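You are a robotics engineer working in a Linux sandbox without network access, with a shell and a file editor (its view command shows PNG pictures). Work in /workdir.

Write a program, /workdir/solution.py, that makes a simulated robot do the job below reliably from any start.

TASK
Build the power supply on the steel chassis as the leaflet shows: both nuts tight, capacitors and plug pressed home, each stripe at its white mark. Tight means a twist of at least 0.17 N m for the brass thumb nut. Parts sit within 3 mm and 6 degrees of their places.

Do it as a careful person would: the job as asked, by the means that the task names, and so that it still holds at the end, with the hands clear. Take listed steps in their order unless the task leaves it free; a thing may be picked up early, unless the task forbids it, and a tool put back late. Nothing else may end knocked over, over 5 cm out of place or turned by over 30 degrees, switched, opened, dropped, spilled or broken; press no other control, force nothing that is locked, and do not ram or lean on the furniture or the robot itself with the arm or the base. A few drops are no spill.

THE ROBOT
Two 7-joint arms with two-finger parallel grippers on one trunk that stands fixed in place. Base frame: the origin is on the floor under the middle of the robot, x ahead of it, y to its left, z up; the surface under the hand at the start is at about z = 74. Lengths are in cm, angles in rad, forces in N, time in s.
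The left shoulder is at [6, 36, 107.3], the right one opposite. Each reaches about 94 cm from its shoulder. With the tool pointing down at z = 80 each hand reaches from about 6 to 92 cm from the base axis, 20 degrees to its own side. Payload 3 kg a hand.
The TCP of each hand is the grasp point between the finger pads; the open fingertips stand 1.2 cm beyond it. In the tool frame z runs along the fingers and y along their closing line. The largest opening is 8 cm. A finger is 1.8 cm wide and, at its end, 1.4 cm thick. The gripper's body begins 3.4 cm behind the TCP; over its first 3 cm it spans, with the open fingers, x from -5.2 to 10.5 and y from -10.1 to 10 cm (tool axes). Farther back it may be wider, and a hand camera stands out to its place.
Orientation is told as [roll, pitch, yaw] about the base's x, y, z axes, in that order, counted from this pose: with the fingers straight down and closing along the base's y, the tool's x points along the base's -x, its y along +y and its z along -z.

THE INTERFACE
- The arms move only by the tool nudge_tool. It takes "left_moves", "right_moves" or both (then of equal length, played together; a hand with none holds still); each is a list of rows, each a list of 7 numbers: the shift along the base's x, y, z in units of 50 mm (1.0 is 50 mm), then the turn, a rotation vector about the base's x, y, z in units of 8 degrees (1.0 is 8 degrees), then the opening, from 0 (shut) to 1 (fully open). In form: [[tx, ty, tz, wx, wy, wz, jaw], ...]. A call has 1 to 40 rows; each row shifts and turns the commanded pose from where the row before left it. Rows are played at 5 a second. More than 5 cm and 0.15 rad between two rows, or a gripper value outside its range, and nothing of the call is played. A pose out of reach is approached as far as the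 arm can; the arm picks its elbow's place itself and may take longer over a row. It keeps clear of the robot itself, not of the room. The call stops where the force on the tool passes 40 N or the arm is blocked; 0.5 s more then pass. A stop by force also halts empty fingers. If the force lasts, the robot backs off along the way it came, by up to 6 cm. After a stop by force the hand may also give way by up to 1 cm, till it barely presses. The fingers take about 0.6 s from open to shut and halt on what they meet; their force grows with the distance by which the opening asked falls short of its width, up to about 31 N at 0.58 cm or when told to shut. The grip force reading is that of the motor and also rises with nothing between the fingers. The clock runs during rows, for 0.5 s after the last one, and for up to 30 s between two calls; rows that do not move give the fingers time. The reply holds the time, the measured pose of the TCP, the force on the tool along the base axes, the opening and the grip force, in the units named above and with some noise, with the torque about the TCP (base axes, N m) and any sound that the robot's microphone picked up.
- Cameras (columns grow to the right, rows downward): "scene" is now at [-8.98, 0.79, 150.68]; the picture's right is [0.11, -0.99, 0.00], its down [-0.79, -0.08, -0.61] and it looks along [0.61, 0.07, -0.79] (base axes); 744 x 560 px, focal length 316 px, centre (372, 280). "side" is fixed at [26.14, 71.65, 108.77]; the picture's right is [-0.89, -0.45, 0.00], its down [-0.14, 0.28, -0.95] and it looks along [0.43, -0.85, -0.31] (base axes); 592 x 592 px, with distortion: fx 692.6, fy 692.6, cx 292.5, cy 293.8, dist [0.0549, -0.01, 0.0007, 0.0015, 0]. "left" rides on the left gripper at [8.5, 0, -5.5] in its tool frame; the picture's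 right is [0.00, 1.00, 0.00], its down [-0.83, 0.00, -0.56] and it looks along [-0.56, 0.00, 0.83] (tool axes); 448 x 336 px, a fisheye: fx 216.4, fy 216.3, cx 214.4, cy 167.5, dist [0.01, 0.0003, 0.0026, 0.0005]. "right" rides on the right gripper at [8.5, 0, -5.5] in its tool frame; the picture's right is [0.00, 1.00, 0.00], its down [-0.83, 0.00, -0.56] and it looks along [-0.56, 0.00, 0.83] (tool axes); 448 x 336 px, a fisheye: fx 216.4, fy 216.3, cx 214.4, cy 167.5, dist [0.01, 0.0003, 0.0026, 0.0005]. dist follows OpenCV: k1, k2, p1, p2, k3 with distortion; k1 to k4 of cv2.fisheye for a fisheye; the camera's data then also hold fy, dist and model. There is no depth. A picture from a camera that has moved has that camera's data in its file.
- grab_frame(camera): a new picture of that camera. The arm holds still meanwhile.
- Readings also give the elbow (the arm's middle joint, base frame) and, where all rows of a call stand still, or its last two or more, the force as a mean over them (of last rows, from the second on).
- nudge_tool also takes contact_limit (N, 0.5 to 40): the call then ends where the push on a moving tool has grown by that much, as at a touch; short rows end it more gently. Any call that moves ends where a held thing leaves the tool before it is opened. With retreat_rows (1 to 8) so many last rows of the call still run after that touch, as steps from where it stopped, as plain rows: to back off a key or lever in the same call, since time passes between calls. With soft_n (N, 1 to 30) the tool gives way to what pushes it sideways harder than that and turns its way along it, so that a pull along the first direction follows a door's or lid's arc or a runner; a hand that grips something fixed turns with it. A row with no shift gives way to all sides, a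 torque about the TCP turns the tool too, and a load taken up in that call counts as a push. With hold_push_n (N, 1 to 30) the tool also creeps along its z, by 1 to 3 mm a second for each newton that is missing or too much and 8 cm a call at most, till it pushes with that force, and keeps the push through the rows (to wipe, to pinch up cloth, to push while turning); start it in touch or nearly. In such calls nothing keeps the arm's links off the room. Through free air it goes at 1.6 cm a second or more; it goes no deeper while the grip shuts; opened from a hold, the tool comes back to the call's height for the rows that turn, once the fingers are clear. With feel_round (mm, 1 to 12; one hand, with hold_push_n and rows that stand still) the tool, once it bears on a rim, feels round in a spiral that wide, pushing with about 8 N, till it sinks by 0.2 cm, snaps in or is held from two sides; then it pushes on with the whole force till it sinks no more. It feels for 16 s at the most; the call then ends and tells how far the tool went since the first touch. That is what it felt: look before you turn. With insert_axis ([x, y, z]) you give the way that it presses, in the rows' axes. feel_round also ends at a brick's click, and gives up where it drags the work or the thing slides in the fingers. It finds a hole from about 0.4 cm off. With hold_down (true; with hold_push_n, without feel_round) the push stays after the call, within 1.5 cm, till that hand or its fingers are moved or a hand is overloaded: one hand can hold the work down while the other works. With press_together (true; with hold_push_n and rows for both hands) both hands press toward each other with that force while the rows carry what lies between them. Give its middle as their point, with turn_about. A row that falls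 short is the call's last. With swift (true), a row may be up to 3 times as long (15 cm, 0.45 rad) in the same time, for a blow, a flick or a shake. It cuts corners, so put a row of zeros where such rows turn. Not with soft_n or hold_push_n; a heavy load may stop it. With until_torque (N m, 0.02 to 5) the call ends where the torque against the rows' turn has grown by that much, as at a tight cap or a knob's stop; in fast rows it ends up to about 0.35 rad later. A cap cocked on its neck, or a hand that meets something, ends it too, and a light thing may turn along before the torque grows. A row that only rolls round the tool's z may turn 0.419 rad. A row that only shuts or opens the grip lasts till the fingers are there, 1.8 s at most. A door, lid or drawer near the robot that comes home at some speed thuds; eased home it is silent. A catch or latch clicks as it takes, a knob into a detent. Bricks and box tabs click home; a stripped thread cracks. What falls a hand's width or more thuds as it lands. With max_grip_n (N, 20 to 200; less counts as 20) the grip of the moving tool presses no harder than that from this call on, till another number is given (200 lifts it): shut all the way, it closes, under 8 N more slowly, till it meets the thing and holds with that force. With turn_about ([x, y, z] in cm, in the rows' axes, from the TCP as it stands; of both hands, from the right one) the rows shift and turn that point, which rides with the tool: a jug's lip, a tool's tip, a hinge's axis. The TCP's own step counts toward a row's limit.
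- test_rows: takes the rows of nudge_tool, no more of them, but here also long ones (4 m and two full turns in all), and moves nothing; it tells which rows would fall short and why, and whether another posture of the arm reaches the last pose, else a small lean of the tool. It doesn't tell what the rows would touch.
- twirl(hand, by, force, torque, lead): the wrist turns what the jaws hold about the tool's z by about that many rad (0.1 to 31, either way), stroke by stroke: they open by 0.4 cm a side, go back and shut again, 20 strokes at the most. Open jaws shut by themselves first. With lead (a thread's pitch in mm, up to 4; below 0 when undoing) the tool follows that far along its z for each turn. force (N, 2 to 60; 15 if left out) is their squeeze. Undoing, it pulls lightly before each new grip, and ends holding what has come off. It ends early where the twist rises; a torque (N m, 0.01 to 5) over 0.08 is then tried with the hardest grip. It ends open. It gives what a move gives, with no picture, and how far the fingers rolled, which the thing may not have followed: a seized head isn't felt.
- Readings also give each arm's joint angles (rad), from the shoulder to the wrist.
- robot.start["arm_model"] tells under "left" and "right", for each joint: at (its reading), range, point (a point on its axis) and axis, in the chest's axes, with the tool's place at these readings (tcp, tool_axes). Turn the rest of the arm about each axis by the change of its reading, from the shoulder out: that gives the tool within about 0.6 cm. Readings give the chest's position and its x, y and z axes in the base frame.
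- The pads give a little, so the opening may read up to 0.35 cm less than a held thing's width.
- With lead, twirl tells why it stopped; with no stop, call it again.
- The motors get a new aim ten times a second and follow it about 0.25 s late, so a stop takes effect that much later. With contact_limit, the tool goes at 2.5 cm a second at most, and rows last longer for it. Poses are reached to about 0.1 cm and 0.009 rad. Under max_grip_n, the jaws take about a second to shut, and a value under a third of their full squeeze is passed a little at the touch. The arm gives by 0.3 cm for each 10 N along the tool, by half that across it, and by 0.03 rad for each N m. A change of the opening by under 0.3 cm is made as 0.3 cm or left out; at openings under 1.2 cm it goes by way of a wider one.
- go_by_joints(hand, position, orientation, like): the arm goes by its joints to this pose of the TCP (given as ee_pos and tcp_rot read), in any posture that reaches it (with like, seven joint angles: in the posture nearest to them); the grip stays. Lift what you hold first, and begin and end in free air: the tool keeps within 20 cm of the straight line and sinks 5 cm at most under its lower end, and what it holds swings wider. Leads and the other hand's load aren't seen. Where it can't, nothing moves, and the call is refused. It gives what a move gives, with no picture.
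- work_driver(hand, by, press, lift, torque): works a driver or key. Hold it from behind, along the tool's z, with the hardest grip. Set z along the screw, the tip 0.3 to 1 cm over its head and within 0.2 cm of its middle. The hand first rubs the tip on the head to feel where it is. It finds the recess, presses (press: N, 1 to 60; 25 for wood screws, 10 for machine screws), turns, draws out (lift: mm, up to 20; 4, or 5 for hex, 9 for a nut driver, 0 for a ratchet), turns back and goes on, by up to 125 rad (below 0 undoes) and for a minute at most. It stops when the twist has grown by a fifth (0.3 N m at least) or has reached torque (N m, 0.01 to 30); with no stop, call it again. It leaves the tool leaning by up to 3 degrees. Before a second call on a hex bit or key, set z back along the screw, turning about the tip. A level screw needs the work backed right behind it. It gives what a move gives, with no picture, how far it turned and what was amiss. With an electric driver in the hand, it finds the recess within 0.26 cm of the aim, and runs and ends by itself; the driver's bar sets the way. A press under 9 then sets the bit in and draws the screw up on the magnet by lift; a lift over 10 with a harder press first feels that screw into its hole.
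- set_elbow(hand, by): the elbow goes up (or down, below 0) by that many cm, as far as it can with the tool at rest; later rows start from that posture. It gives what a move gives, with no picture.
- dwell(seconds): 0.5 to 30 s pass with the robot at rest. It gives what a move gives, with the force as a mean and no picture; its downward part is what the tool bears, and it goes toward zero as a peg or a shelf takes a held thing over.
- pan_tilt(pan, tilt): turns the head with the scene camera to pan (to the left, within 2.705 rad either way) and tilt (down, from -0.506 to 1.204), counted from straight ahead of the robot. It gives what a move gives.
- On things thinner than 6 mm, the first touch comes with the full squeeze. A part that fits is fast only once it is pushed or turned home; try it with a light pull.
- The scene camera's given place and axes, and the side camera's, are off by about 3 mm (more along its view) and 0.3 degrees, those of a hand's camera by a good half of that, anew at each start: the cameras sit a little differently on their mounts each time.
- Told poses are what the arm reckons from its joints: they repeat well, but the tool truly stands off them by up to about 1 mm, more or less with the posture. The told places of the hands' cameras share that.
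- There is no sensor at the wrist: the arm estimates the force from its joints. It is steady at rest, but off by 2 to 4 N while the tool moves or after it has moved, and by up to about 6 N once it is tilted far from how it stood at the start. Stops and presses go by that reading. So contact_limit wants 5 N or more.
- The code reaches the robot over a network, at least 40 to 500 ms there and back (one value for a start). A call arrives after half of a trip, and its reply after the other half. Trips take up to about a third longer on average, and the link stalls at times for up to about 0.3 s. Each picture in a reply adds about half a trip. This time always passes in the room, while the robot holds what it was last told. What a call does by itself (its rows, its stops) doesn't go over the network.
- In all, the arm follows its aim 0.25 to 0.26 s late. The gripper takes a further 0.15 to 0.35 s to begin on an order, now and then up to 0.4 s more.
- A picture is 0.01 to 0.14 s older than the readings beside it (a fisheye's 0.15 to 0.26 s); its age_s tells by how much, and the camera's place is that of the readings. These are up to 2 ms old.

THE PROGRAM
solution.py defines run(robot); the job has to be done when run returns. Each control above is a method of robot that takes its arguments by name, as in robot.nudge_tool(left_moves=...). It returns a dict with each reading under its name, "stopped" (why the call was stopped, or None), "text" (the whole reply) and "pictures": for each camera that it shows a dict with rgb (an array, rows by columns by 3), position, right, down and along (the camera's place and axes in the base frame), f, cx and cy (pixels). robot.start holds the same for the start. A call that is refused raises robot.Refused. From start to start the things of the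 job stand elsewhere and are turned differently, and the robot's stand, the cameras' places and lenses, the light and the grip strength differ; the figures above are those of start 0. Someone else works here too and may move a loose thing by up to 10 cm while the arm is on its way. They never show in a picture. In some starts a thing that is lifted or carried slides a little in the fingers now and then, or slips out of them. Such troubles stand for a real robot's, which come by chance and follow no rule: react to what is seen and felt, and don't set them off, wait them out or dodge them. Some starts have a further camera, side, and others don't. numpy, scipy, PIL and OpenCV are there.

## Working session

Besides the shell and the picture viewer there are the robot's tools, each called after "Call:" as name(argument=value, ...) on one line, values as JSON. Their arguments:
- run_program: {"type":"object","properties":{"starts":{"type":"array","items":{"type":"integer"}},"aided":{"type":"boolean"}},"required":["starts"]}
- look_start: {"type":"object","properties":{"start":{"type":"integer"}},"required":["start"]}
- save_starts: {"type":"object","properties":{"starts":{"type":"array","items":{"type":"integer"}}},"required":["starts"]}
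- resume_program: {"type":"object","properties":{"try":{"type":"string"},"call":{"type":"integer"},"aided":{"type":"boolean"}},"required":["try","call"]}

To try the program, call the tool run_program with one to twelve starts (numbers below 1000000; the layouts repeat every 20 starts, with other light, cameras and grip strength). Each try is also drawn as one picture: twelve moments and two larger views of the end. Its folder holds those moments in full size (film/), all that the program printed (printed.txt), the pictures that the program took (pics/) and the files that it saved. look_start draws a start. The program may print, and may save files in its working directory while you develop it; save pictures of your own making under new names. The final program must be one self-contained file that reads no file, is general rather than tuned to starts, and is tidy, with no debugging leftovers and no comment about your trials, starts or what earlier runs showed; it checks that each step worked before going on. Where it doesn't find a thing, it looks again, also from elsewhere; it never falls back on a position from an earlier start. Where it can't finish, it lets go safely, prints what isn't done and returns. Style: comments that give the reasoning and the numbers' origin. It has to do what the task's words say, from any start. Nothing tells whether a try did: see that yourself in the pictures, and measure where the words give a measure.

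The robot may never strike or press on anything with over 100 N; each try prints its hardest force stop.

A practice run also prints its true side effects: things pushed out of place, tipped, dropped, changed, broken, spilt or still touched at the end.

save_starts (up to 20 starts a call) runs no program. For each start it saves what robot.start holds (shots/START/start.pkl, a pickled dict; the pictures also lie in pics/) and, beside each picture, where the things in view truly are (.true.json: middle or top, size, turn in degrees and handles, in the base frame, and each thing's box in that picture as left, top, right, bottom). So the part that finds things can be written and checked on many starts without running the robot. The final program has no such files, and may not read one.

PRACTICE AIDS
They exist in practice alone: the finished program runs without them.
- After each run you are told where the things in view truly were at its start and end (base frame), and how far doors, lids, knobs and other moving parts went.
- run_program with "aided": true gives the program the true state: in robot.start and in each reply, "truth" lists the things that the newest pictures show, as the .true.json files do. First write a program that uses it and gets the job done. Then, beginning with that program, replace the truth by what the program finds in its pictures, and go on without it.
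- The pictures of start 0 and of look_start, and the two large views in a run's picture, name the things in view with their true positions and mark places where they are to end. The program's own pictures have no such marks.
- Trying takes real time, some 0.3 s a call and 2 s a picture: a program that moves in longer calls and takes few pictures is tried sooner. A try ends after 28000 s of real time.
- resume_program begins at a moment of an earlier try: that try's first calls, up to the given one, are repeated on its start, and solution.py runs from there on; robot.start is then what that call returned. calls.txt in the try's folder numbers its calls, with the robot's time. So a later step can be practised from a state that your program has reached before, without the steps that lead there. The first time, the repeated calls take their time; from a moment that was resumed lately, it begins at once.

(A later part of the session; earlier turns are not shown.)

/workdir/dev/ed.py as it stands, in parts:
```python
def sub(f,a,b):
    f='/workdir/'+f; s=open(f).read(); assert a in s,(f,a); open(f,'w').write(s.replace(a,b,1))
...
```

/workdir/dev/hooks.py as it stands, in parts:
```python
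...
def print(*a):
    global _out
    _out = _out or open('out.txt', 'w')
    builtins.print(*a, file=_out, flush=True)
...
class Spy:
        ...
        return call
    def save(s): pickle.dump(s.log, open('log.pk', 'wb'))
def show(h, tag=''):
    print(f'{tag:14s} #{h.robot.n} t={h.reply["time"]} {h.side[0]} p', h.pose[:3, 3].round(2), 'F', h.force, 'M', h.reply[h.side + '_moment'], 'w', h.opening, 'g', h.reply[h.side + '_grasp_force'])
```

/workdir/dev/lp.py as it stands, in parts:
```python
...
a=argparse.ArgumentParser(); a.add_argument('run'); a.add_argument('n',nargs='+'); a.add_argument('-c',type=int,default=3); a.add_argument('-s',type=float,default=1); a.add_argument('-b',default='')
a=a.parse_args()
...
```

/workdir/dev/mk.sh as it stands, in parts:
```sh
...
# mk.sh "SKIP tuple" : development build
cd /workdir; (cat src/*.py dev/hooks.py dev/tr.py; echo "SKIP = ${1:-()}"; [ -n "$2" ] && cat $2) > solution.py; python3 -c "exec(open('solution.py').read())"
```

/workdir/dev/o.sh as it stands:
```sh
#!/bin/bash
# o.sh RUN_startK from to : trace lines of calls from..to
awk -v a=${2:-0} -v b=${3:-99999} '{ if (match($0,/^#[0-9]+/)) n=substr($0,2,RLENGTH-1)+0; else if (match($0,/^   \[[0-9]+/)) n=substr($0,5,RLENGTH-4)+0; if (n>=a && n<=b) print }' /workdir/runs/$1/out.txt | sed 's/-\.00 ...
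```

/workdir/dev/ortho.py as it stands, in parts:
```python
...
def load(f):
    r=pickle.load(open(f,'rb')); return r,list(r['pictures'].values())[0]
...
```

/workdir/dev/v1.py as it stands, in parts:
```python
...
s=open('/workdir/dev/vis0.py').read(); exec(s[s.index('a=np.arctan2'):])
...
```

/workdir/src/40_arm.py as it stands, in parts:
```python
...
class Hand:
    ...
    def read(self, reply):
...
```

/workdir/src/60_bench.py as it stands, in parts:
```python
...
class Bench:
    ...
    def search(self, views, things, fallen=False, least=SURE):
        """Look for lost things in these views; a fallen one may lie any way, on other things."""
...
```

```bash
cd /workdir; cat dev/rl.py dev/lp.py dev/lg.py dev/ed.py
```

```text
# offline: views from a run's log
exec(open('/workdir/dev/v1.py').read())
import re
class Run:
    def __init__(s,d):
        s.L=pickle.load(open(d+'/log.pk','rb')); s.d=d
        st=s.L[0][2]; s.mount={}; s.table={'left':74,'right':74}
        for side in ('left','right'):
            s.mount[side]=inv(s.tool(st,side,0))@told_camera(st['pictures'][side])
        if os.path.exists(d+'/cal.pk'):
            for side,(m,t) in pickle.load(open(d+'/cal.pk','rb')).items(): s.mount[side]=m; s.table[side]=t
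    def tool(s,r,side,table): return raised(shift(*r[side+'_ee_pos']),-table)@turn(*r[side+'_tcp_rot'])@DOWN
    def reading(s,i):
        while 'left_ee_pos' not in s.L[i][2]: i-=1
        return s.L[i][2]
    def side(s,i): return s.L[i][1]['camera']
    def view(s,i):
        side=s.side(i); r=s.reading(i-1)
        return View(s.L[i][2]['pictures'][side],side,s.tool(r,side,s.table[side]),s.mount[side],r[side+'_width'])
    def truth(s,i,name):
        while not any(t['name']==name for t in s.L[i][2].get('truth',[]) or []): i-=1
        return [tpose(t) for t in s.L[i][2]['truth'] if t['name']==name]
    def pics(s): return [i for i,l in enumerate(s.L) if l[0]=='grab_frame']
    def bench(s,i):
        b=Bench(); T=[]
        for l in s.L[:i+1]:
            new=l[2].get('truth') or []
            for name in {t['name'] for t in new}:
                n=[t for t in new if t['name']==name]; old=[t for t in T if t['name']==name]; cnt=2 if name in('rubber disc','brass thumb nut','blue capacitor') else 1
                old=sorted(old,key=lambda o:-min(norm(np.subtract(o['centre'],t['centre'])) for t in n))[:cnt-len(n)]
                T=[t for t in T if t['name']!=name]+n+old
        for name,K in KN.items():
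            for th,t in zip(b.of_kind(K),[t for t in T if t['name']==name]): th.pose=tpose(t)
        return b
# lp.py RUN call... : montage of the pictures of these calls
import sys,pickle,cv2,numpy as np,argparse
a=argparse.ArgumentParser(); a.add_argument('run'); a.add_argument('n',nargs='+'); a.add_argument('-c',type=int,default=3); a.add_argument('-s',type=float,default=1); a.add_argument('-b',default='')
a=a.parse_args()
L=pickle.load(open(a.run+'/log.pk','rb')); ims=[]; ns=[]
for n in a.n:
    if ':' in n: ns+=list(range(*map(int,n.split(':'))))
    else: ns.append(int(n))
for i in ns:
    if i>=len(L): break
    for k,p in (L[i][2].get('pictures') or {}).items():
        im=p['rgb'][::-1,::-1,::-1] if k in('left','right') else p['rgb'][...,::-1]
        if a.b:
            x0,y0,x1,y1=map(int,a.b.split(',')); im=im[y0:y1,x0:x1]
        im=cv2.resize(im,None,fx=a.s,fy=a.s,interpolation=cv2.INTER_CUBIC if a.s>=1 else cv2.INTER_AREA)
        cv2.putText(im,f'{i}{k[0]}',(3,14),0,0.45,(0,255,255),1); ims.append(im)
h=max(i.shape[0] for i in ims); w=max(i.shape[1] for i in ims); c=min(a.c,len(ims)); n=-(-len(ims)//c)
M=np.zeros((n*h,c*w,3),np.uint8)
for k,i in enumerate(ims): M[k//c*h:k//c*h+i.shape[0],k%c*w:k%c*w+i.shape[1]]=i
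cv2.imwrite('/workdir/tmp/m.png',M)
import sys,pickle,numpy as np
np.set_printoptions(precision=3,suppress=True,linewidth=220)
L=pickle.load(open(sys.argv[1]+'/log.pk','rb')); a,b=map(int,sys.argv[2:4])
prev=L[0][2]
for i,(n,k,r) in enumerate(L):
    if 'left_ee_pos' not in r: 
        if a<=i<=b: print(i,n)
        continue
    if a<=i<=b and i:
        s=k.get('hand') or ('left' if 'left_moves' in k else 'right'); rows=np.array(k.get(s+'_moves',[[0]*7]))
        d=np.subtract(r[s+'_ee_pos'],prev[s+'_ee_pos'])
        print(i,n[:5],s[0],len(rows),'t',r['time'],'cmd',(rows[:,:3].sum(0)*5).round(2),(rows[:,3:6].sum(0)*.1396).round(3),'got',d.round(2),np.subtract(r[s+'_tcp_rot'],prev[s+'_tcp_rot']),*(('q',np.round(r[s+'_joint angles'],2)) if 'q' in sys.argv else ('p',r[s+'_ee_pos'],'F',r[s+'_wrist_force'],'w',r[s+'_width'])),'STOP' if r['stopped'] else '',{x:y for x,y in k.items() if 'moves' not in x} or '')
    prev=r
def sub(f,a,b):
    f='/workdir/'+f; s=open(f).read(); assert a in s,(f,a); open(f,'w').write(s.replace(a,b,1))
def cut(f,a,b,new):
    f='/workdir/'+f; s=open(f).read(); i=s.index(a); j=s.index(b,i) if b else len(s); open(f,'w').write(s[:i]+new+s[j:])
```

```bash
cd /workdir; cat > dev/ll.py <<'E'
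import pickle,glob,os
def loadlog(d):
    if os.path.exists(d+'/log.pk'): return pickle.load(open(d+'/log.pk','rb'))
    return [x for f in sorted(glob.glob(d+'/log[0-9][0-9].pk')) for x in pickle.load(open(f,'rb'))]
E
python3 - <<'E'
exec(open('dev/ed.py').read())
sub('dev/hooks.py',"    def save(s): pickle.dump(s.log, open('log.pk', 'wb'))","    def save(s):\n        for i in range(0, len(s.log), 150): pickle.dump(s.log[i:i + 150], open(f'log{i // 150:02d}.pk', 'wb'))")
sub('dev/rl.py',"import re\n","import re\nexec(open('/workdir/dev/ll.py').read())\n")
sub('dev/rl.py',"pickle.load(open(d+'/log.pk','rb'))","loadlog(d)")
sub('dev/lp.py',"L=pickle.load(open(a.run+'/log.pk','rb'))","exec(open('/workdir/dev/ll.py').read()); L=loadlog(a.run)")
sub('dev/lg.py',"L=pickle.load(open(sys.argv[1]+'/log.pk','rb'))","exec(open('/workdir/dev/ll.py').read()); L=loadlog(sys.argv[1])")
E
N=2500 python3 dev/sum.py 020_start77 020_start64 020_start71; W=190 dev/o.sh 020_start77 1130 1400 | grep -v 'base \|shut\|touch' | head -70
```

```text
020_start77 rub <#95 DROP> <#95 rubber disc slipped out.> rub (f) tra <#166 DROP> <#166 transformer slipped out.> tra rub <#255 DROP> <#255 rubber disc slipped out.> rub ste <#327 DROP> <#327 steel disc slipped out.> ste <#362 slid [-.01 .06 -.13]> hea <#400 DROP> <#400 heat sink slipped out.> hea:lay <#432 heat sink is not where it was.> hea rec <#514 DROP> <#514 rectifier slipped out.> <#563 UNWIND> <#575 there is no room to grip rectifier.> <#589 there is no room to grip rectifier.> <#600 there is no room to grip rectifier.> <#614 there is no room to grip rectifier.> <#614 ['rectifier']> thu <#635 DROP> <#635 thumb nut slipped out.> thu <#674 DROP> <#674 thumb nut slipped out.> <#690 there is no room to grip thumb nut.> <#701 there is no room to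 grip thumb nut.> <#712 there is no room to grip thumb nut.> <#712 ['thumb> thu:lay <#721 hand met something.> thu:lay <#744 hand met something.> thu:lay <#767 hand met something.> thu:lay <#787 hand met something.> thu:lay <#807 hand met something.> <#807 ['thumb> plu:stand <#840 DROP> <#840 plug slipped out.> plu:stand cap:lay <#922 DROP> <#922 capacitor slipped out.> cap:lay cap:lay cap:stand <#1017 capacitor has moved.> cap:lay <#1028 capacitor has moved.> cap:lay <#1039 capacitor has moved.> cap:stand <#1053 capacitor has moved.> cap:lay <#1064 capacitor has moved.> cap:lay <#1075 capacitor has moved.> cap:lay <#1087 capacitor has moved.> cap:lay <#1112 DROP> <#1112 capacitor slipped out.> cap:lay cap:stand cap cap:lay cap:lay cap:lay cap:lay cap:lay cap:lay cap:lay cap:lay cap:lay cap:lay cap:lay cap:lay cap:lay cap:lay cap:lay cap:lay cap:lay cap:lay cap:lay cap:lay cap:lay cap:lay cap:lay cap:lay cap:lay cap:lay cap:lay cap:lay cap:lay cap:lay cap:lay cap:lay cap:lay cap:lay cap:lay cap:lay cap:lay cap:lay cap:lay cap:lay <#2493 ['capacitor']> plu BUILT END 2538 506 5105.6 13
020_start64 rub <#93 DROP> <#93 rubber disc slipped out.> rub tra <#168 DROP> <#168 transformer slipped out.> tra rub <#238 DROP> <#238 rubber disc slipped out.> rub ste <#312 DROP> <#312 steel disc slipped out.> <#426 steel disc was not found.> <#495 steel disc was not found.> <#564 steel disc was not found.> <#641 steel disc was not found.> <#641 ['steel> hea <#668 DROP> <#668 heat sink slipped out.> hea rec <#749 DROP> <#749 rectifier slipped out.> rec <#785 slid [.03 .08 -.09]> thu <#820 DROP> <#820 thumb nut slipped out.> thu <#860 slid [-.06 .05 -.04]> <#863 slid [.03 .00 -.04]> w0.38 thu:lay <#940 DROP> <#940 thumb nut slipped out.> <#953 there is no room to grip thumb nut.> <#964 there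 is no room to grip thumb nut.> <#977 there is no room to grip thumb nut.> thu w0.39 plu:lay <#1090 DROP> <#1090 plug slipped out.> plu:stand cap:lay <#1171 DROP> <#1171 capacitor slipped out.> cap:lay <#1197 capacitor has moved.> cap:lay cap:stand cap cap <#1335 DROP> <#1335 capacitor slipped out.> cap:lay <#1422 capacitor is not where it was.> cap:lay <#1515 capacitor slipped out.> cap:stand <#1557 capacitor has moved.> cap:stand <#1580 capacitor has moved.> <#1580 ['capacitor']> plu BUILT END 1631 352 4483.5 15
020_start71 rub <#103 DROP> <#103 rubber disc slipped out.> <#116 there is no room to grip rubber disc.> rub:lay <#141 DROP> <#141 rubber disc slipped out.> rub tra <#212 DROP> <#212 transformer slipped out.> tra rub (f) ste <#316 DROP> <#316 steel disc slipped out.> ste hea <#373 heat sink is not where it was.> hea <#401 DROP> <#401 heat sink slipped out.> hea rec <#482 DROP> <#482 rectifier slipped out.> rec thu <#549 DROP> <#549 thumb nut slipped out.> thu w0.31 thu <#651 DROP> <#651 thumb nut slipped out.> <#664 there is no room to grip thumb nut.> <#675 there is no room to grip thumb nut.> <#686 there is no room to grip thumb nut.> <#697 there is no room to grip thumb nut.> <#697 ['thumb> plu:lay <#724 DROP> <#724 plug slipped out.> plu:stand cap:lay <#811 DROP> <#811 capacitor slipped out.> cap:lay <#833 capacitor has moved.> cap:stand cap:lay <#895 DROP> <#895 capacitor slipped out.> cap:lay cap:lay cap:stand cap cap:lay cap:stand <#1098 capacitor has moved.> cap:stand <#1112 capacitor has moved.> cap:stand <#1157 slid [-.70 1.15 .49]> <#1157 capacitor has turned in fingers.> cap:stand <[1201 thud> <#1199 capacitor slipped out.> <#1290 capacitor was not found.> <#1368 capacitor was not found.> <#1445 capacitor was not found.> <#1512 capacitor was not found.>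 <#1581 capacitor was not found.> <#1663 capacitor was not found.> <#1741 capacitor was not found.> <#1819 capacitor was not found.> <#1901 capacitor was not found.> <#1976 capacitor was not found.> <#1984 UNWIND> <#2047 capacitor was not found.> <#2047 ['capacitor']> plu BUILT END 2103 467 5675.2 22
#1131 block [.93 504.61] [.94 716.60] [.59 277.01] [.68 375.03]
#1131 move ===== capacitor right lay grip 0 gap 0.80 bite 0.80 cost 2.13 [59.12 -29.79 1.49 1.77 0 0] [31.52 10.59 1.49 2.29 0 0]
#1134 part capaci [59.22 -30.74 1.50] err[-.08 .06 0] y-169 t90 0.80 0.80 1.31 [-.07 -.07 0 -.01 .07 0]
#1138 part capaci [59.23 -30.70 1.52] err[-.07 .10 .02] y-169 t90 0.84 0.89 1.37 [.02 .04 .01 0 -.01 0]
#1143 grip capaci [59.21 -30.70 1.52] err[.01 .10 .02] y-169 t90
#1150 hold capaci [32.08 9.95 2.19] err[-.02 .05 -.01] y-139 t90 0.82 0.82
#1158 down r p[31.46 10.57 1.49] F[ 0.2 -0.8  3.1] w2.88 [-.04 .06 -.01]
#1165 part capaci [31.81 9.71 1.44] err[-.09 .01 -.06] y-138 t90 0.84 0.82 1.35 [-.23 -.20 -.06 .15 -.17 0]
#1165 move ===== capacitor right stand grip 0 gap 0.80 bite 0.59 cost 5.03 [31.22 10.38 1.97 2.29 .96 0] [55.39 -25.79 4.08 1.83 -.61 0]
#1171 part capaci [31.81 9.69 1.49] err[-.09 -.01 -.01] y-138 t90 0.83 0.83 1.44 [0 -.02 0 0 0 0]
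#1175 part capaci [31.79 9.69 1.45] err[-.11 -.01 -.05] y-138 t90 0.81 0.81 1.38 [-.02 .01 -.04 -.01 .01 0]
#1180 grip capaci [31.82 9.72 1.45] err[-.08 .02 -.05] y-139 t90
#1186 hold capaci [55.26 -25.36 4.65] err[-.04 .04 .05] y-179 0.81 0.81
#1193 down r p[55.44 -25.79 4.09] F[ 0.2 -0.3  2.5] w2.9 [-.04 -.04 .04]
#1200 part capaci [55.29 -25.32 3.21] err[-.01 .08 .01] y-180 0.83 0.79 1.61 [-.01 -.04 0 0 0 0]
#1200 move ===== capacitor right press grip 0 gap 0.80 bite 0.80 cost 2.10 [55.29 -25.31 4.10 2.01 0 0] [50.96 -13.00 5.10 .42 0 0]
#1206 part capaci [55.29 -25.31 3.21] err[-.01 .09 .01] y-180 0.83 0.83 1.71 [0 .01 0 0 0 -.01]
#1210 part capaci [55.29 -25.31 3.24] err[-.01 .09 .04] y-180 0.84 0.84 1.71 [0 0 .03 0 0 0]
#1215 grip capaci [55.26 -25.33 3.24] err[.06 .07 .04] y-180
#1220 hold capaci [50.85 -12.86 5.62] err[-.05 .04 .12] y90 0.86 0.84
#1228 pins on r p[50.97 -12.95 5.72] F[0.2 1.  3.2] w3.01 0.61
   [1229 t=2810.4]  | the right went: [0.14, 0.15, -0.22]
#1229 felt r p[51.12 -12.80 5.49] F[ 0.2  0.7 12.2] w3.01 [-.26 .01 -.38]
#1229 down r p[51.12 -12.80 5.49] F[ 0.2  0.7 12.2] w3.01 [-.26 .01 -.38]
#1239 part capaci [51.05 -12.79 4.54] err[-.05 .11 -.06] y90 t4 0.81 0.83 1.46 [-.17 -.05 .33 -.03 .06 0]
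#1239 seated? [-.08 .04 .33] 3.74
#1246 top r p[50.84 -12.86 8.24] F[ 0.  -0.5  2.4] w0.0 0.42
   [1247 t=2849.7]  | heard: snap
#1247 top r p[50.90 -12.87 7.89] F[-8.  -4.4 27.5] w0.0 0.07
#1248 move ===== capacitor right lay grip 1 gap 0.80 bite 0.74 cost 5.89 [69.93 -29.18 2.92 1.22 0 0] [69.64 -29.21 2.92 1.22 0 0]
#1251 part capaci [69.65 -29.13 1.48] err[-.05 -.03 -.02] y-110 t90 0.93 0.93 1.14 [0 -.01 0 .01 0 -.02]
#1256 part capaci [69.64 -29.12 1.45] err[-.06 -.02 -.05] y-110 t90 0.95 0.97 1.12 [-.01 .01 -.03 .05 -.02 0]
#1261 grip capaci [69.68 -29.13 1.45] err[-.02 .07 -.05] y-110 t90
#1266 hold capaci [69.42 -29.17 2.17] err[.02 .03 -.03] y-110 t90 0.98 0.98
#1269 down r p[69.69 -29.17 2.90] F[-0.3 -0.6  3. ] w4.13 [-.01 -.03 0]
#1276 part capaci [69.36 -29.21 1.39] err[-.04 -.01 -.11] y-110 t90 0.91 0.91 0.98 [-.04 -.09 -.09 .02 -.01 0]
#1276 move ===== capacitor right lay grip 1 gap 0.80 bite 0.71 cost 5.95 [69.64 -29.30 2.93 1.22 0 0] [69.64 -29.20 2.93 1.22 0 0]
#1279 part capaci [69.35 -29.24 1.48] err[-.05 -.04 -.02] y-110 t90 0.96 0.96 1.22 [-.01 -.03 0 0 0 0]
#1284 part capaci [69.36 -29.23 1.46] err[-.04 -.03 -.04] y-110 t90 0.96 0.98 1.16 [.01 .01 -.02 .03 -.01 0]
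#1290 grip capaci [69.43 -29.25 1.46] err[.03 .05 -.04] y-110 t90
#1295 hold capaci [69.40 -29.15 2.15] err[0 -.05 -.05] y-109 t90 1.00 1.00
#1303 down r p[69.67 -29.18 2.99] F[-0.3  0.   3.7] w4.13 [.03 -.02 -.01]
#1310 part capaci [69.63 -28.38 1.54] err[.03 .12 .04] y70 t90 0.89 0.92 1.06 [.26 .76 .05 -.37 .13 .01]
#1310 move ===== capacitor right lay grip 1 gap 0.80 bite 0.79 cost 5.72 [69.91 -28.46 2.98 1.23 0 0] [69.64 -29.19 2.98 1.23 0 0]
#1313 part capaci [69.57 -28.45 1.48] err[-.03 .05 -.02] y70 t90 0.93 0.93 1.14 [-.06 -.06 0 -.09 .03 -.01]
#1318 part capaci [69.61 -28.40 1.49] err[.01 .10 -.01] y70 t90 0.92 0.91 1.21 [.04 .06 0 .05 -.02 -.01]
#1323 grip capaci [69.60 -28.39 1.48] err[0 .11 -.02] y70 t90
#1328 hold capaci [69.38 -29.06 2.18] err[-.02 .04 -.02] y68 t91 1.00 1.00
#1336 down r p[69.63 -29.15 3.04] F[-0.6 -0.1  3.3] w4.13 [-.03 .03 0]
#1343 part capaci [69.18 -29.56 1.41] err[-.02 .04 -.09] y-110 t90 0.90 0.90 1.13 [-.16 -.49 -.07 .25 -.09 0]
#1343 move ===== capacitor right lay grip 1 gap 0.80 bite 0.87 cost 5.48 [69.46 -29.64 2.89 1.23 0 0] [69.64 -29.23 2.89 1.23 0 0]
#1346 part capaci [69.17 -29.56 1.49] err[-.03 .04 -.01] y-110 t90 0.91 0.91 1.26 [-.01 -.01 0 .04 -.01 0]
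#1351 part capaci [69.19 -29.57 1.49] err[-.01 .03 -.01] y-110 t90 0.93 0.92 1.26 [.01 -.01 -.01 -.02 .01 0]
#1356 grip capaci [69.19 -29.58 1.49] err[-.01 .12 -.01] y-109 t90
#1361 hold capaci [69.37 -29.16 2.25] err[-.03 .04 -.05] y-104 t90 0.92 0.92
#1369 down r p[69.65 -29.32 2.89] F[-1.1  0.2  1.8] w4.13 [.03 -.04 .02]
#1376 part capaci [69.31 -29.42 1.38] err[.01 -.02 -.12] y-110 t90 0.90 0.91 0.94 [-.07 -.22 -.12 .10 -.04 -.01]
#1376 move ===== capacitor right lay grip 1 gap 0.80 bite 0.72 cost 5.90 [69.58 -29.50 2.93 1.22 0 0] [69.64 -29.20 2.93 1.22 0 0]
#1379 part capaci [69.29 -29.41 1.48] err[-.01 -.01 -.02] y-110 t90 0.95 0.95 1.22 [-.01 .01 0 .03 -.01 0]
#1384 part capaci [69.32 -29.41 1.46] err[.02 -.01 -.04] y-110 t90 0.94 0.96 1.09 [.02 0 -.02 .03 -.01 0]
#1390 grip capaci [69.27 -29.39 1.46] err[-.03 .01 -.04] y-109 t90
#1395 hold capaci [69.39 -29.11 2.16] err[-.01 -.01 -.04] y-109 t90 0.98 0.98
#1398 down r p[69.67 -29.14 2.88] F[-0.1  0.   2.6] w4.13 [-.07 0 .02]
```

```bash
cd /workdir; W=190 dev/o.sh 020_start77 900 1131 | grep  'capa\|DROP' | cut -c1-175; echo; W=190 dev/o.sh 020_start71 1060 1215 | grep  'capa\|DROP\|thud' | cut -c1-175
```

```text
#903 move ===== capacitor right lay grip 0 gap 0.80 bite 0.80 cost 3.70 [45.62 -35.36 1.49 2.27 0 0] [70.29 -29.41 1.49 -.35 0 0]
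#909 part capaci [46.14 -36.04 1.49] err[-.06 .06 -.01] y-50 t90 0.95 0.95 1.20 [-.08 -.03 0 -.04 .05 -.02]
#913 part capaci [46.16 -36.06 1.48] err[-.04 .04 -.02] y-50 t90 0.94 0.96 1.22 [.02 -.02 0 -.03 .03 .01]
#920 grip capaci [46.10 -36.11 1.49] err[0 .09 -.01] y-140 t90
#922 DROP capacitor
Setback: the capacitor slipped out.
#939 search capacitor [59.89 -32.45 1.48] err[.09 .05 -.02] y130 t90 tilt 90 [1.04 .85]
#939 search capacitor [54.03 -34.08 1.38] err[.23 .62 -.12] y-109 t90 tilt 90 [.84]
#945 move ===== capacitor right lay grip 0 gap 0.80 bite 0.80 cost 2.70 [60.56 -31.86 1.49 .70 0 0] [70.29 -29.42 1.49 -.35 0 0]
#948 part capaci [59.83 -32.39 1.49] err[.03 .11 -.01] y130 t90 0.93 0.93 1.23 [-.05 .05 0 .11 .09 0]
#952 part capaci [59.85 -32.43 1.51] err[.05 .07 .01] y130 t90 0.92 0.93 0.96 [.02 -.05 .03 -.09 -.08 0]
#957 grip capaci [59.82 -32.41 1.51] err[.02 .09 .01] y130 t90
#962 hold capaci [69.44 -29.10 2.24] err[-.06 .10 .04] y75 t90 0.94 0.94
#977 part capaci [69.39 -29.53 1.47] err[-.01 .07 -.03] y-110 t90 0.95 0.95 0.95 [-.12 -.33 -.01 .20 -.07 -.01]
#977 move ===== capacitor right lay grip 0 gap 0.80 bite 0.80 cost 3.09 [70.23 -29.82 1.48 -.36 0 0] [70.45 -29.41 1.48 -.36 0 0]
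#980 part capaci [69.37 -29.54 1.48] err[-.03 .06 -.02] y-110 t90 0.96 0.96 1.08 [-.02 -.01 0 0 0 -.01]
#985 part capaci [69.38 -29.52 1.48] err[-.02 .08 -.02] y-110 t90 0.96 0.95 0.92 [.01 .01 0 0 0 .01]
#990 grip capaci [69.41 -29.46 1.48] err[.01 .04 -.02] y-110 t90
#995 hold capaci [69.62 -29.07 2.20] err[.02 .13 0] y-111 t90 0.98 0.98
#1010 part capaci [69.65 -29.08 1.48] err[-.05 .02 -.02] y-110 t90 0.95 0.94 0.87 [0 -.02 0 -.06 .02 0]
#1010 move ===== capacitor right stand grip 0 gap 0.80 bite 0.60 cost 6.72 [70.49 -29.38 1.97 2.78 -.61 0] [49.33 -24.91 4.07 1.50 .96 0]
#1017 part capaci [70.24 -29.27 1.48] err[.54 -.17 -.02] y-110 t90 0.92 0.92 0.59 [3.98 -1.45 0 .97 2.61 1.46]
Setback: the capacitor has moved.
#1025 move ===== capacitor right lay grip 0 gap 0.80 bite 0.80 cost 3.84 [69.41 -28.96 1.48 2.79 0 0] [70.42 -29.46 1.48 -.35 0 0]
#1028 part capaci [70.23 -29.27 1.47] err[.53 -.17 -.03] y-110 t90 0.92 0.92 0.60 [-.02 -.01 0 .95 -.35 0]
Setback: the capacitor has moved.
#1036 move ===== capacitor right lay grip 0 gap 0.80 bite 0.80 cost 4.35 [69.39 -28.97 1.56 -.35 0 0] [70.39 -29.46 1.56 2.79 0 0]
#1039 part capaci [69.62 -29.04 1.56] err[-.08 .06 .06] y-110 t90 0.94 0.94 0.95 [-4.00 1.50 0 -.46 -1.27 -2.84]
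Setback: the capacitor has moved.
#1047 move ===== capacitor right stand grip 0 gap 0.80 bite 0.60 cost 10.29 [70.46 -29.33 1.97 2.79 -.61 0] [55.19 -24.92 4.07 1.75 .96 0]
#1053 part capaci [69.66 -29.09 1.49] err[-.04 .01 -.01] y-110 t90 0.89 0.89 0.82 [.04 -.05 0 -.21 .08 0]
Setback: the capacitor has moved.
#1061 move ===== capacitor right lay grip 0 gap 0.80 bite 0.80 cost 2.35 [53.73 -34.92 1.49 1.24 0 0] [31.31 9.82 1.49 .19 0 0]
#1064 part capaci [53.80 -34.60 1.49] err[0 .10 -.01] y-109 t90 0.95 0.95 1.19 [-1.41 -3.94 0 -2.96 1.02 .19]
Setback: the capacitor has moved.
#1072 move ===== capacitor right lay grip 1 gap 0.80 bite 0.83 cost 3.57 [53.89 -34.32 2.88 -.34 0 0] [31.89 9.90 2.88 1.76 0 0]
#1075 part capaci [53.91 -34.60 1.49] err[.11 .10 -.01] y-109 t90 0.91 0.91 0.95 [.11 -.01 0 -.10 -.29 0]
Setback: the capacitor has moved.
#1084 move ===== capacitor right lay grip 0 gap 0.80 bite 0.79 cost 4.29 [54.19 -33.76 1.64 1.24 .52 0] [31.45 10.48 1.64 2.28 .52 0]
#1087 part capaci [53.80 -34.61 1.47] err[0 .09 -.03] y-109 t90 0.94 0.94 1.21 [-.11 -.01 0 .11 .30 0]
Setback: the capacitor has moved.
#1095 move ===== capacitor right lay grip 0 gap 0.80 bite 0.81 cost 5.34 [54.08 -33.77 1.49 -1.91 .17 0] [31.29 10.17 1.49 -.34 .17 0]
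#1099 part capaci [53.84 -34.63 1.49] err[.04 .07 -.01] y-109 t90 0.93 0.93 1.14 [.03 -.02 0 -.03 -.10 0]
#1104 part capaci [53.83 -34.62 1.49] err[.03 .08 -.01] y-109 t90 0.93 0.94 1.18 [.01 .01 0 0 .01 .01]
#1110 grip capaci [53.84 -34.62 1.49] err[.04 .08 -.01] y-16 t90
#1112 DROP capacitor
Setback: the capacitor slipped out.
#1125 search capacitor [59.30 -30.66 1.53] err[0 .14 .03] y-169 t90 tilt 90 [1.22]
#1131 move ===== capacitor right lay grip 0 gap 0.80 bite 0.80 cost 2.13 [59.12 -29.79 1.49 1.77 0 0] [31.52 10.59 1.49 2.29 0 0]

#1062 part capaci [47.85 -12.91 1.50] err[.05 -.01 0] y166 t90 0.94 0.94 1.26 [.04 .05 0 0 0 0]
#1066 part capaci [47.85 -12.91 1.49] err[.05 -.01 -.01] y166 t90 0.90 0.89 1.07 [0 0 0 0 -.02 0]
#1072 grip capaci [47.85 -12.91 1.49] err[-.05 -.01 -.01] y166 t90
#1077 hold capaci [42.11 -8.84 2.25] err[-.09 -.04 .05] y-104 t90 0.88 0.88
#1092 part capaci [42.42 -7.52 1.42] err[-.08 -.02 -.08] y76 t90 0.94 0.91 0.93 [.33 1.33 -.05 -2.26 .57 0]
#1092 move ===== capacitor right stand grip 0 gap 0.80 bite 0.63 cost 4.88 [41.56 -7.30 1.97 2.89 .96 0] [59.40 -15.83 4.10 1.70 -.61 0]
#1098 part capaci [42.45 -7.54 1.55] err[-.05 -.04 .05] y76 t90 0.88 0.88 0.97 [.04 -.01 0 -.56 .14 0]
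Setback: the capacitor has moved.
#1106 move ===== capacitor right stand grip 0 gap 0.80 bite 0.58 cost 7.84 [41.59 -7.31 1.97 2.90 .96 0] [59.09 -15.87 4.07 1.11 -.61 0]
#1112 part capaci [42.42 -7.48 1.46] err[-.08 .02 -.04] y76 t90 0.88 0.88 1.02 [-.04 .04 0 1.94 -.48 0]
Setback: the capacitor has moved.
#1120 move ===== capacitor left stand grip 0 gap 0.80 bite 0.64 cost 9.46 [41.27 -7.20 1.97 -3.39 .96 0] [59.07 -14.99 4.37 -1.07 -.61 0]
#1136 part capaci [42.42 -7.53 1.46] err[-.08 -.03 -.04] y76 t90 0.89 0.89 1.02 [0 -.06 0 -.07 .02 0]
#1145 part capaci [42.42 -7.52 1.44] err[-.08 -.02 -.06] y76 t90 0.87 0.85 1.02 [0 .01 -.03 -.04 .01 0]
#1150 grip capaci [42.44 -7.45 1.43] err[-.06 .05 -.07] y76 t90
#1157 SLID capaci [59.30 -15.35 4.99] err[-.70 1.15 .49] y141 t2 0.19 0.10 [-.71 0 -.11 0 -.30 0]
Setback: the capacitor has turned in the fingers.
#1176 search capacitor [40.20 -20.80 1.47] err[0 0 -.03] y-135 t90 tilt 90 [1.28]
#1182 move ===== capacitor right stand grip 0 gap 0.80 bite 0.60 cost 4.98 [39.56 -20.18 1.97 2.36 .96 0] [59.35 -15.89 4.08 1.66 -.61 0]
#1190 part capaci [40.16 -20.80 1.49] err[-.04 0 -.01] y-135 t90 0.96 0.96 1.13 [-.06 -.02 0 -.02 .02 -.01]
#1194 part capaci [40.17 -20.79 1.49] err[-.03 .01 -.01] y-135 t90 0.94 0.91 1.20 [.01 .01 0 0 0 0]
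#1199 grip capaci [40.19 -20.77 1.49] err[-.01 .03 -.01] y-136 t90
   [1201 t=2884.0] the held thing left the tool | heard: thud
Setback: the capacitor slipped out.
#1213 search capacitor [58.42 -34.91 1.88] err[-2.08 -31.91 -2.32] y89 tilt 123 [.30 .21]
```

```bash
cd /workdir; cat > dev/slips.py <<'E'
import sys,re,glob
for f in sorted(sum((glob.glob(f'runs/{d}*/out.txt') for d in sys.argv[1:]),[])):
    L=open(f).read().split('\n'); mv=gr=None
    for i,l in enumerate(L):
        if '=====' in l: mv=l
        if ' grip ' in l and '=====' not in l and l[0]=='#': gr=l
        if 'slipped out' in l and mv and 'DROP' not in L[i-1]:
            s=next((x for x in L[i:i+40] if ' search ' in x and gr.split()[2] in x),'')
            v=re.findall(r'\[(.*?)\]',mv)
            print(f[5:-8],gr.split()[0],gr.split()[2],'from',v[0].split()[:3],'to',v[1].split()[:3],L[i-1][:14].strip(),'->',s[s.find('['):][:22], re.search(r'tilt \d+',s)[0] if 'tilt' in s else '')
E
python3 dev/slips.py 01 020 | tr -d "',"; cat runs/019_start40/calls.txt | head -5; ls runs/019_start40
```

```text
1 3.8 s nudge_tool
2 5.1 s set_elbow
3 6.7 s nudge_tool
4 8.9 s nudge_tool
5 10.2 s dwell
cal.pk
calls.txt
film.png
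out.txt
printed.txt
solution.pyTraceback (most recent call last):
  File "/workdir/dev/slips.py", line 8, in <module>
    s=next((x for x in L[i:i+40] if ' search ' in x and gr.split()[2] in x),'')
  File "/workdir/dev/slips.py", line 8, in <genexpr>
    s=next((x for x in L[i:i+40] if ' search ' in x and gr.split()[2] in x),'')
                                                        ^^^^^^^^
AttributeError: 'NoneType' object has no attribute 'split'
```

```bash
cd /workdir; sed -i "s/if 'slipped out' in l and mv and/if 'slipped out' in l and mv and gr and/" dev/slips.py; python3 dev/slips.py 01 020 | tr -d "',"; N=700 python3 dev/sum.py 019
```

```text
019_start40 #139 transf from [46.10 9.71 1.60] to [62.23 12.42 3.50] [141 nudge_ -> [52.95 3.06 1.41] err[ tilt 0
019_start40 #319 rectif from [72.72 6.70 1.34] to [47.00 -2.50 1.34] [321 nudge_ -> [70.95 5.92 .80] err[. tilt 0
019_start40 #468 thumb from [48.69 -20.55 2.55] to [62.22 12.38 8.05] [470 nudge_ -> [52.32 -16.83 1.19] er tilt 0
019_start40 #816 capaci from [67.02 -11.96 4.10] to [65.72 -3.01 5.10] [818 nudge_ -> [66.97 -12.00 3.21] er tilt 0
019_start42 #193 steel from [54.73 26.95 2.95] to [52.32 12.38 5.95] [195 nudge_ -> [59.59 37.31 .16] err[ tilt 0
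019_start43 #154 transf from [31.73 10.08 1.60] to [47.21 12.44 3.50] [156 nudge_ -> [35.37 6.03 1.39] err[ tilt 0
019_start43 #695 capaci from [31.91 -18.96 1.97] to [51.42 -12.57 4.17] [697 nudge_ -> [36.19 -16.81 1.43] er tilt 90
019_start48 #404 thumb from [44.98 9.21 5.83] to [44.75 9.47 5.13] [405 nudge_ -> [45.73 8.61 3.71] err[ tilt 63
020_start64 #1515 capaci from [55.76 -12.61 3.05] to [32.51 1.07 2.18] [1519 nudge -> [31.72 -1.71 1.38] err tilt 90
020_start71 #1199 capaci from [39.56 -20.18 1.97] to [59.35 -15.89 4.08] [1201 nudge -> [58.42 -34.91 1.88] er tilt 123
019_start40 rub tra <#139 transformer slipped out.> tra rub ste hea rec:lay <#319 rectifier slipped out.> rec thu w0.35 thu <#468 thumb nut slipped out.> thu w0.39 cap:lay cap:stand cap:lay <#655 capacitor has moved.> cap:lay cap:lay <#706 hand met something.> cap:lay cap:stand cap <#816 capacitor slipped out.> cap cap plu BUILT END 976 188 2216.6 398
019_start42 rub tra rub ste <#193 steel disc slipped out.> ste <#295 fingers missed steel disc.> ste <#392 fingers missed steel disc.> <#471 steel disc was not found.> <#553 steel disc was not found.> <#635 steel disc was not found.> ste <#714 steel disc is not where it was.> ste <#791 fingers missed steel disc.> Not fitted: steel disc END 795 181 1434.0 336
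019_start43 rub tra:lay tra <#154 transformer slipped out.> tra rub <#228 UNWIND> ste hea rec <#343 rectifier is not where it was.> rec thu w0.40 thu w0.39 plu:lay plu:stand cap:lay <#626 UNWIND> <[659 LEANT> <#654 hand met something on its way.> cap:stand <#695 capacitor slipped out.> cap:lay cap:stand cap cap <#845 there is no room to set capacitor down as > cap plu BUILT END 958 186 2073.3 326
019_start44 rub tra rub ste hea rec thu w0.18 <#411 nut is not tight yet.> w0.28 thu:lay thu w0.37 plu:lay plu:stand <#646 plug has moved.> plu:stand cap:lay <#723 UNWIND> <#731 hand met something.> cap:lay <#757 hand met something.> cap:lay <#783 hand met something.> cap:lay <#809 hand met something.> cap:lay <#837 hand met something.> cap:lay <#863 hand met something.> cap:lay <#889 hand met something.> cap:lay <#917 hand met something.> cap cap:lay cap:stand cap plu <#1097 plug has moved.> plu <#1150 plug is not home yet.> <#1162 plug is not home yet.> <#1174 plug is not home yet.> <#1186 plug is not home yet.> <#1198 plug is not home yet.> <#1210 plug is not home yet.> <#1222 plug is not home yet.> 
019_start48 rub <[102 FORCE 49> tra rub ste hea rec thu w0.21 <#381 chassis is not where it was.> thu <#404 thumb nut slipped out.> <#417 there is no room to grip thumb nut.> <#431 there is no room to grip thumb nut.> <#442 there is no room to grip thumb nut.> <#453 there is no room to grip thumb nut.> <#464 there is no room to grip thumb nut.> <#475 there is no room to grip thumb nut.> Not fitted: thumb nut, END 478 102 964.5 168.
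019_start51 rub tra rub ste hea rec thu w0.42 thu w0.22 plu:lay plu:stand <#523 arm fell short.> plu:stand <#559 arm fell short.> plu:stand <#589 arm fell short.> plu:stand <#621 arm fell short.> plu:stand <#653 arm fell short.> plu:stand <#683 arm fell short.> plu:stand <#713 arm fell short.> plu:stand <#743 arm fell short.> cap:lay <#762 capacitor has moved.> cap:lay cap:stand cap:lay cap:stand cap <#915 capacitor has moved.> cap cap <#975 chassis is not where it was.> cap <#996 capacitor has moved.> cap <#1014 chassis is not where it was.> cap plu:stand <#1106 arm fell short.> plu:stand <#1138 arm fell short.> plu:stand <#1170 arm fell short.> plu:stand <#1202 arm fell short.> plu:stand <#1232 arm fe
019_start55 rub tra rub (f) <#183 AGAIN> ste hea rec thu w0.41 thu w0.25 plu:stand cap:lay cap:stand cap:lay <#597 capacitor has moved.> cap:lay cap:stand <#643 capacitor has moved.> cap:stand cap cap plu BUILT END 835 159 1618.6 189
019_start57 rub tra rub ste hea rec <#270 rectifier is not where it was.> rec <#294 rectifier is not where it was.> rec <#324 rectifier is not where it was.> rec <#354 rectifier is not where it was.> rec <#386 rectifier is not where it was.> rec <#414 rectifier is not where it was.> rec <#448 rectifier is not where it was.> rec <#478 rectifier is not where it was.> Not fitted: rectifier, END 485 87 823.9 141.7
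019_start58 rub tra rub ste hea rec thu <#316 thumb nut is not where it was.> thu w0.23 <#408 there is no room to grip thumb nut.> <#419 there is no room to grip thumb nut.> <#430 there is no room to grip thumb nut.> <#441 there is no room to grip thumb nut.> <#452 there is no room to grip thumb nut.> <#463 there is no room to grip thumb nut.> <#474 there is no room to grip thumb nut.> <#485 there is no room to grip thumb nut.> Not fitted: thumb nut, END 490 103 1216.3 245
019_start59 rub tra rub ste hea rec thu w0.35 thu w0.43 plu:lay plu:stand <#507 arm fell short.> plu:stand <#535 arm fell short.> plu:stand <#563 arm fell short.> plu:stand <#593 arm fell short.> plu:stand <#621 arm fell short.> plu:stand <#649 arm fell short.> plu:stand <#677 plug has moved.> plu:lay <#693 plug has moved.> cap:lay cap:lay <#734 capacitor is not where it was.> cap:lay <#766 capacitor has moved.> cap:stand <#777 capacitor has moved.> cap:stand cap:lay cap:stand cap plu:stand cap plu BUILT END 1065 194 2045.0 25
```

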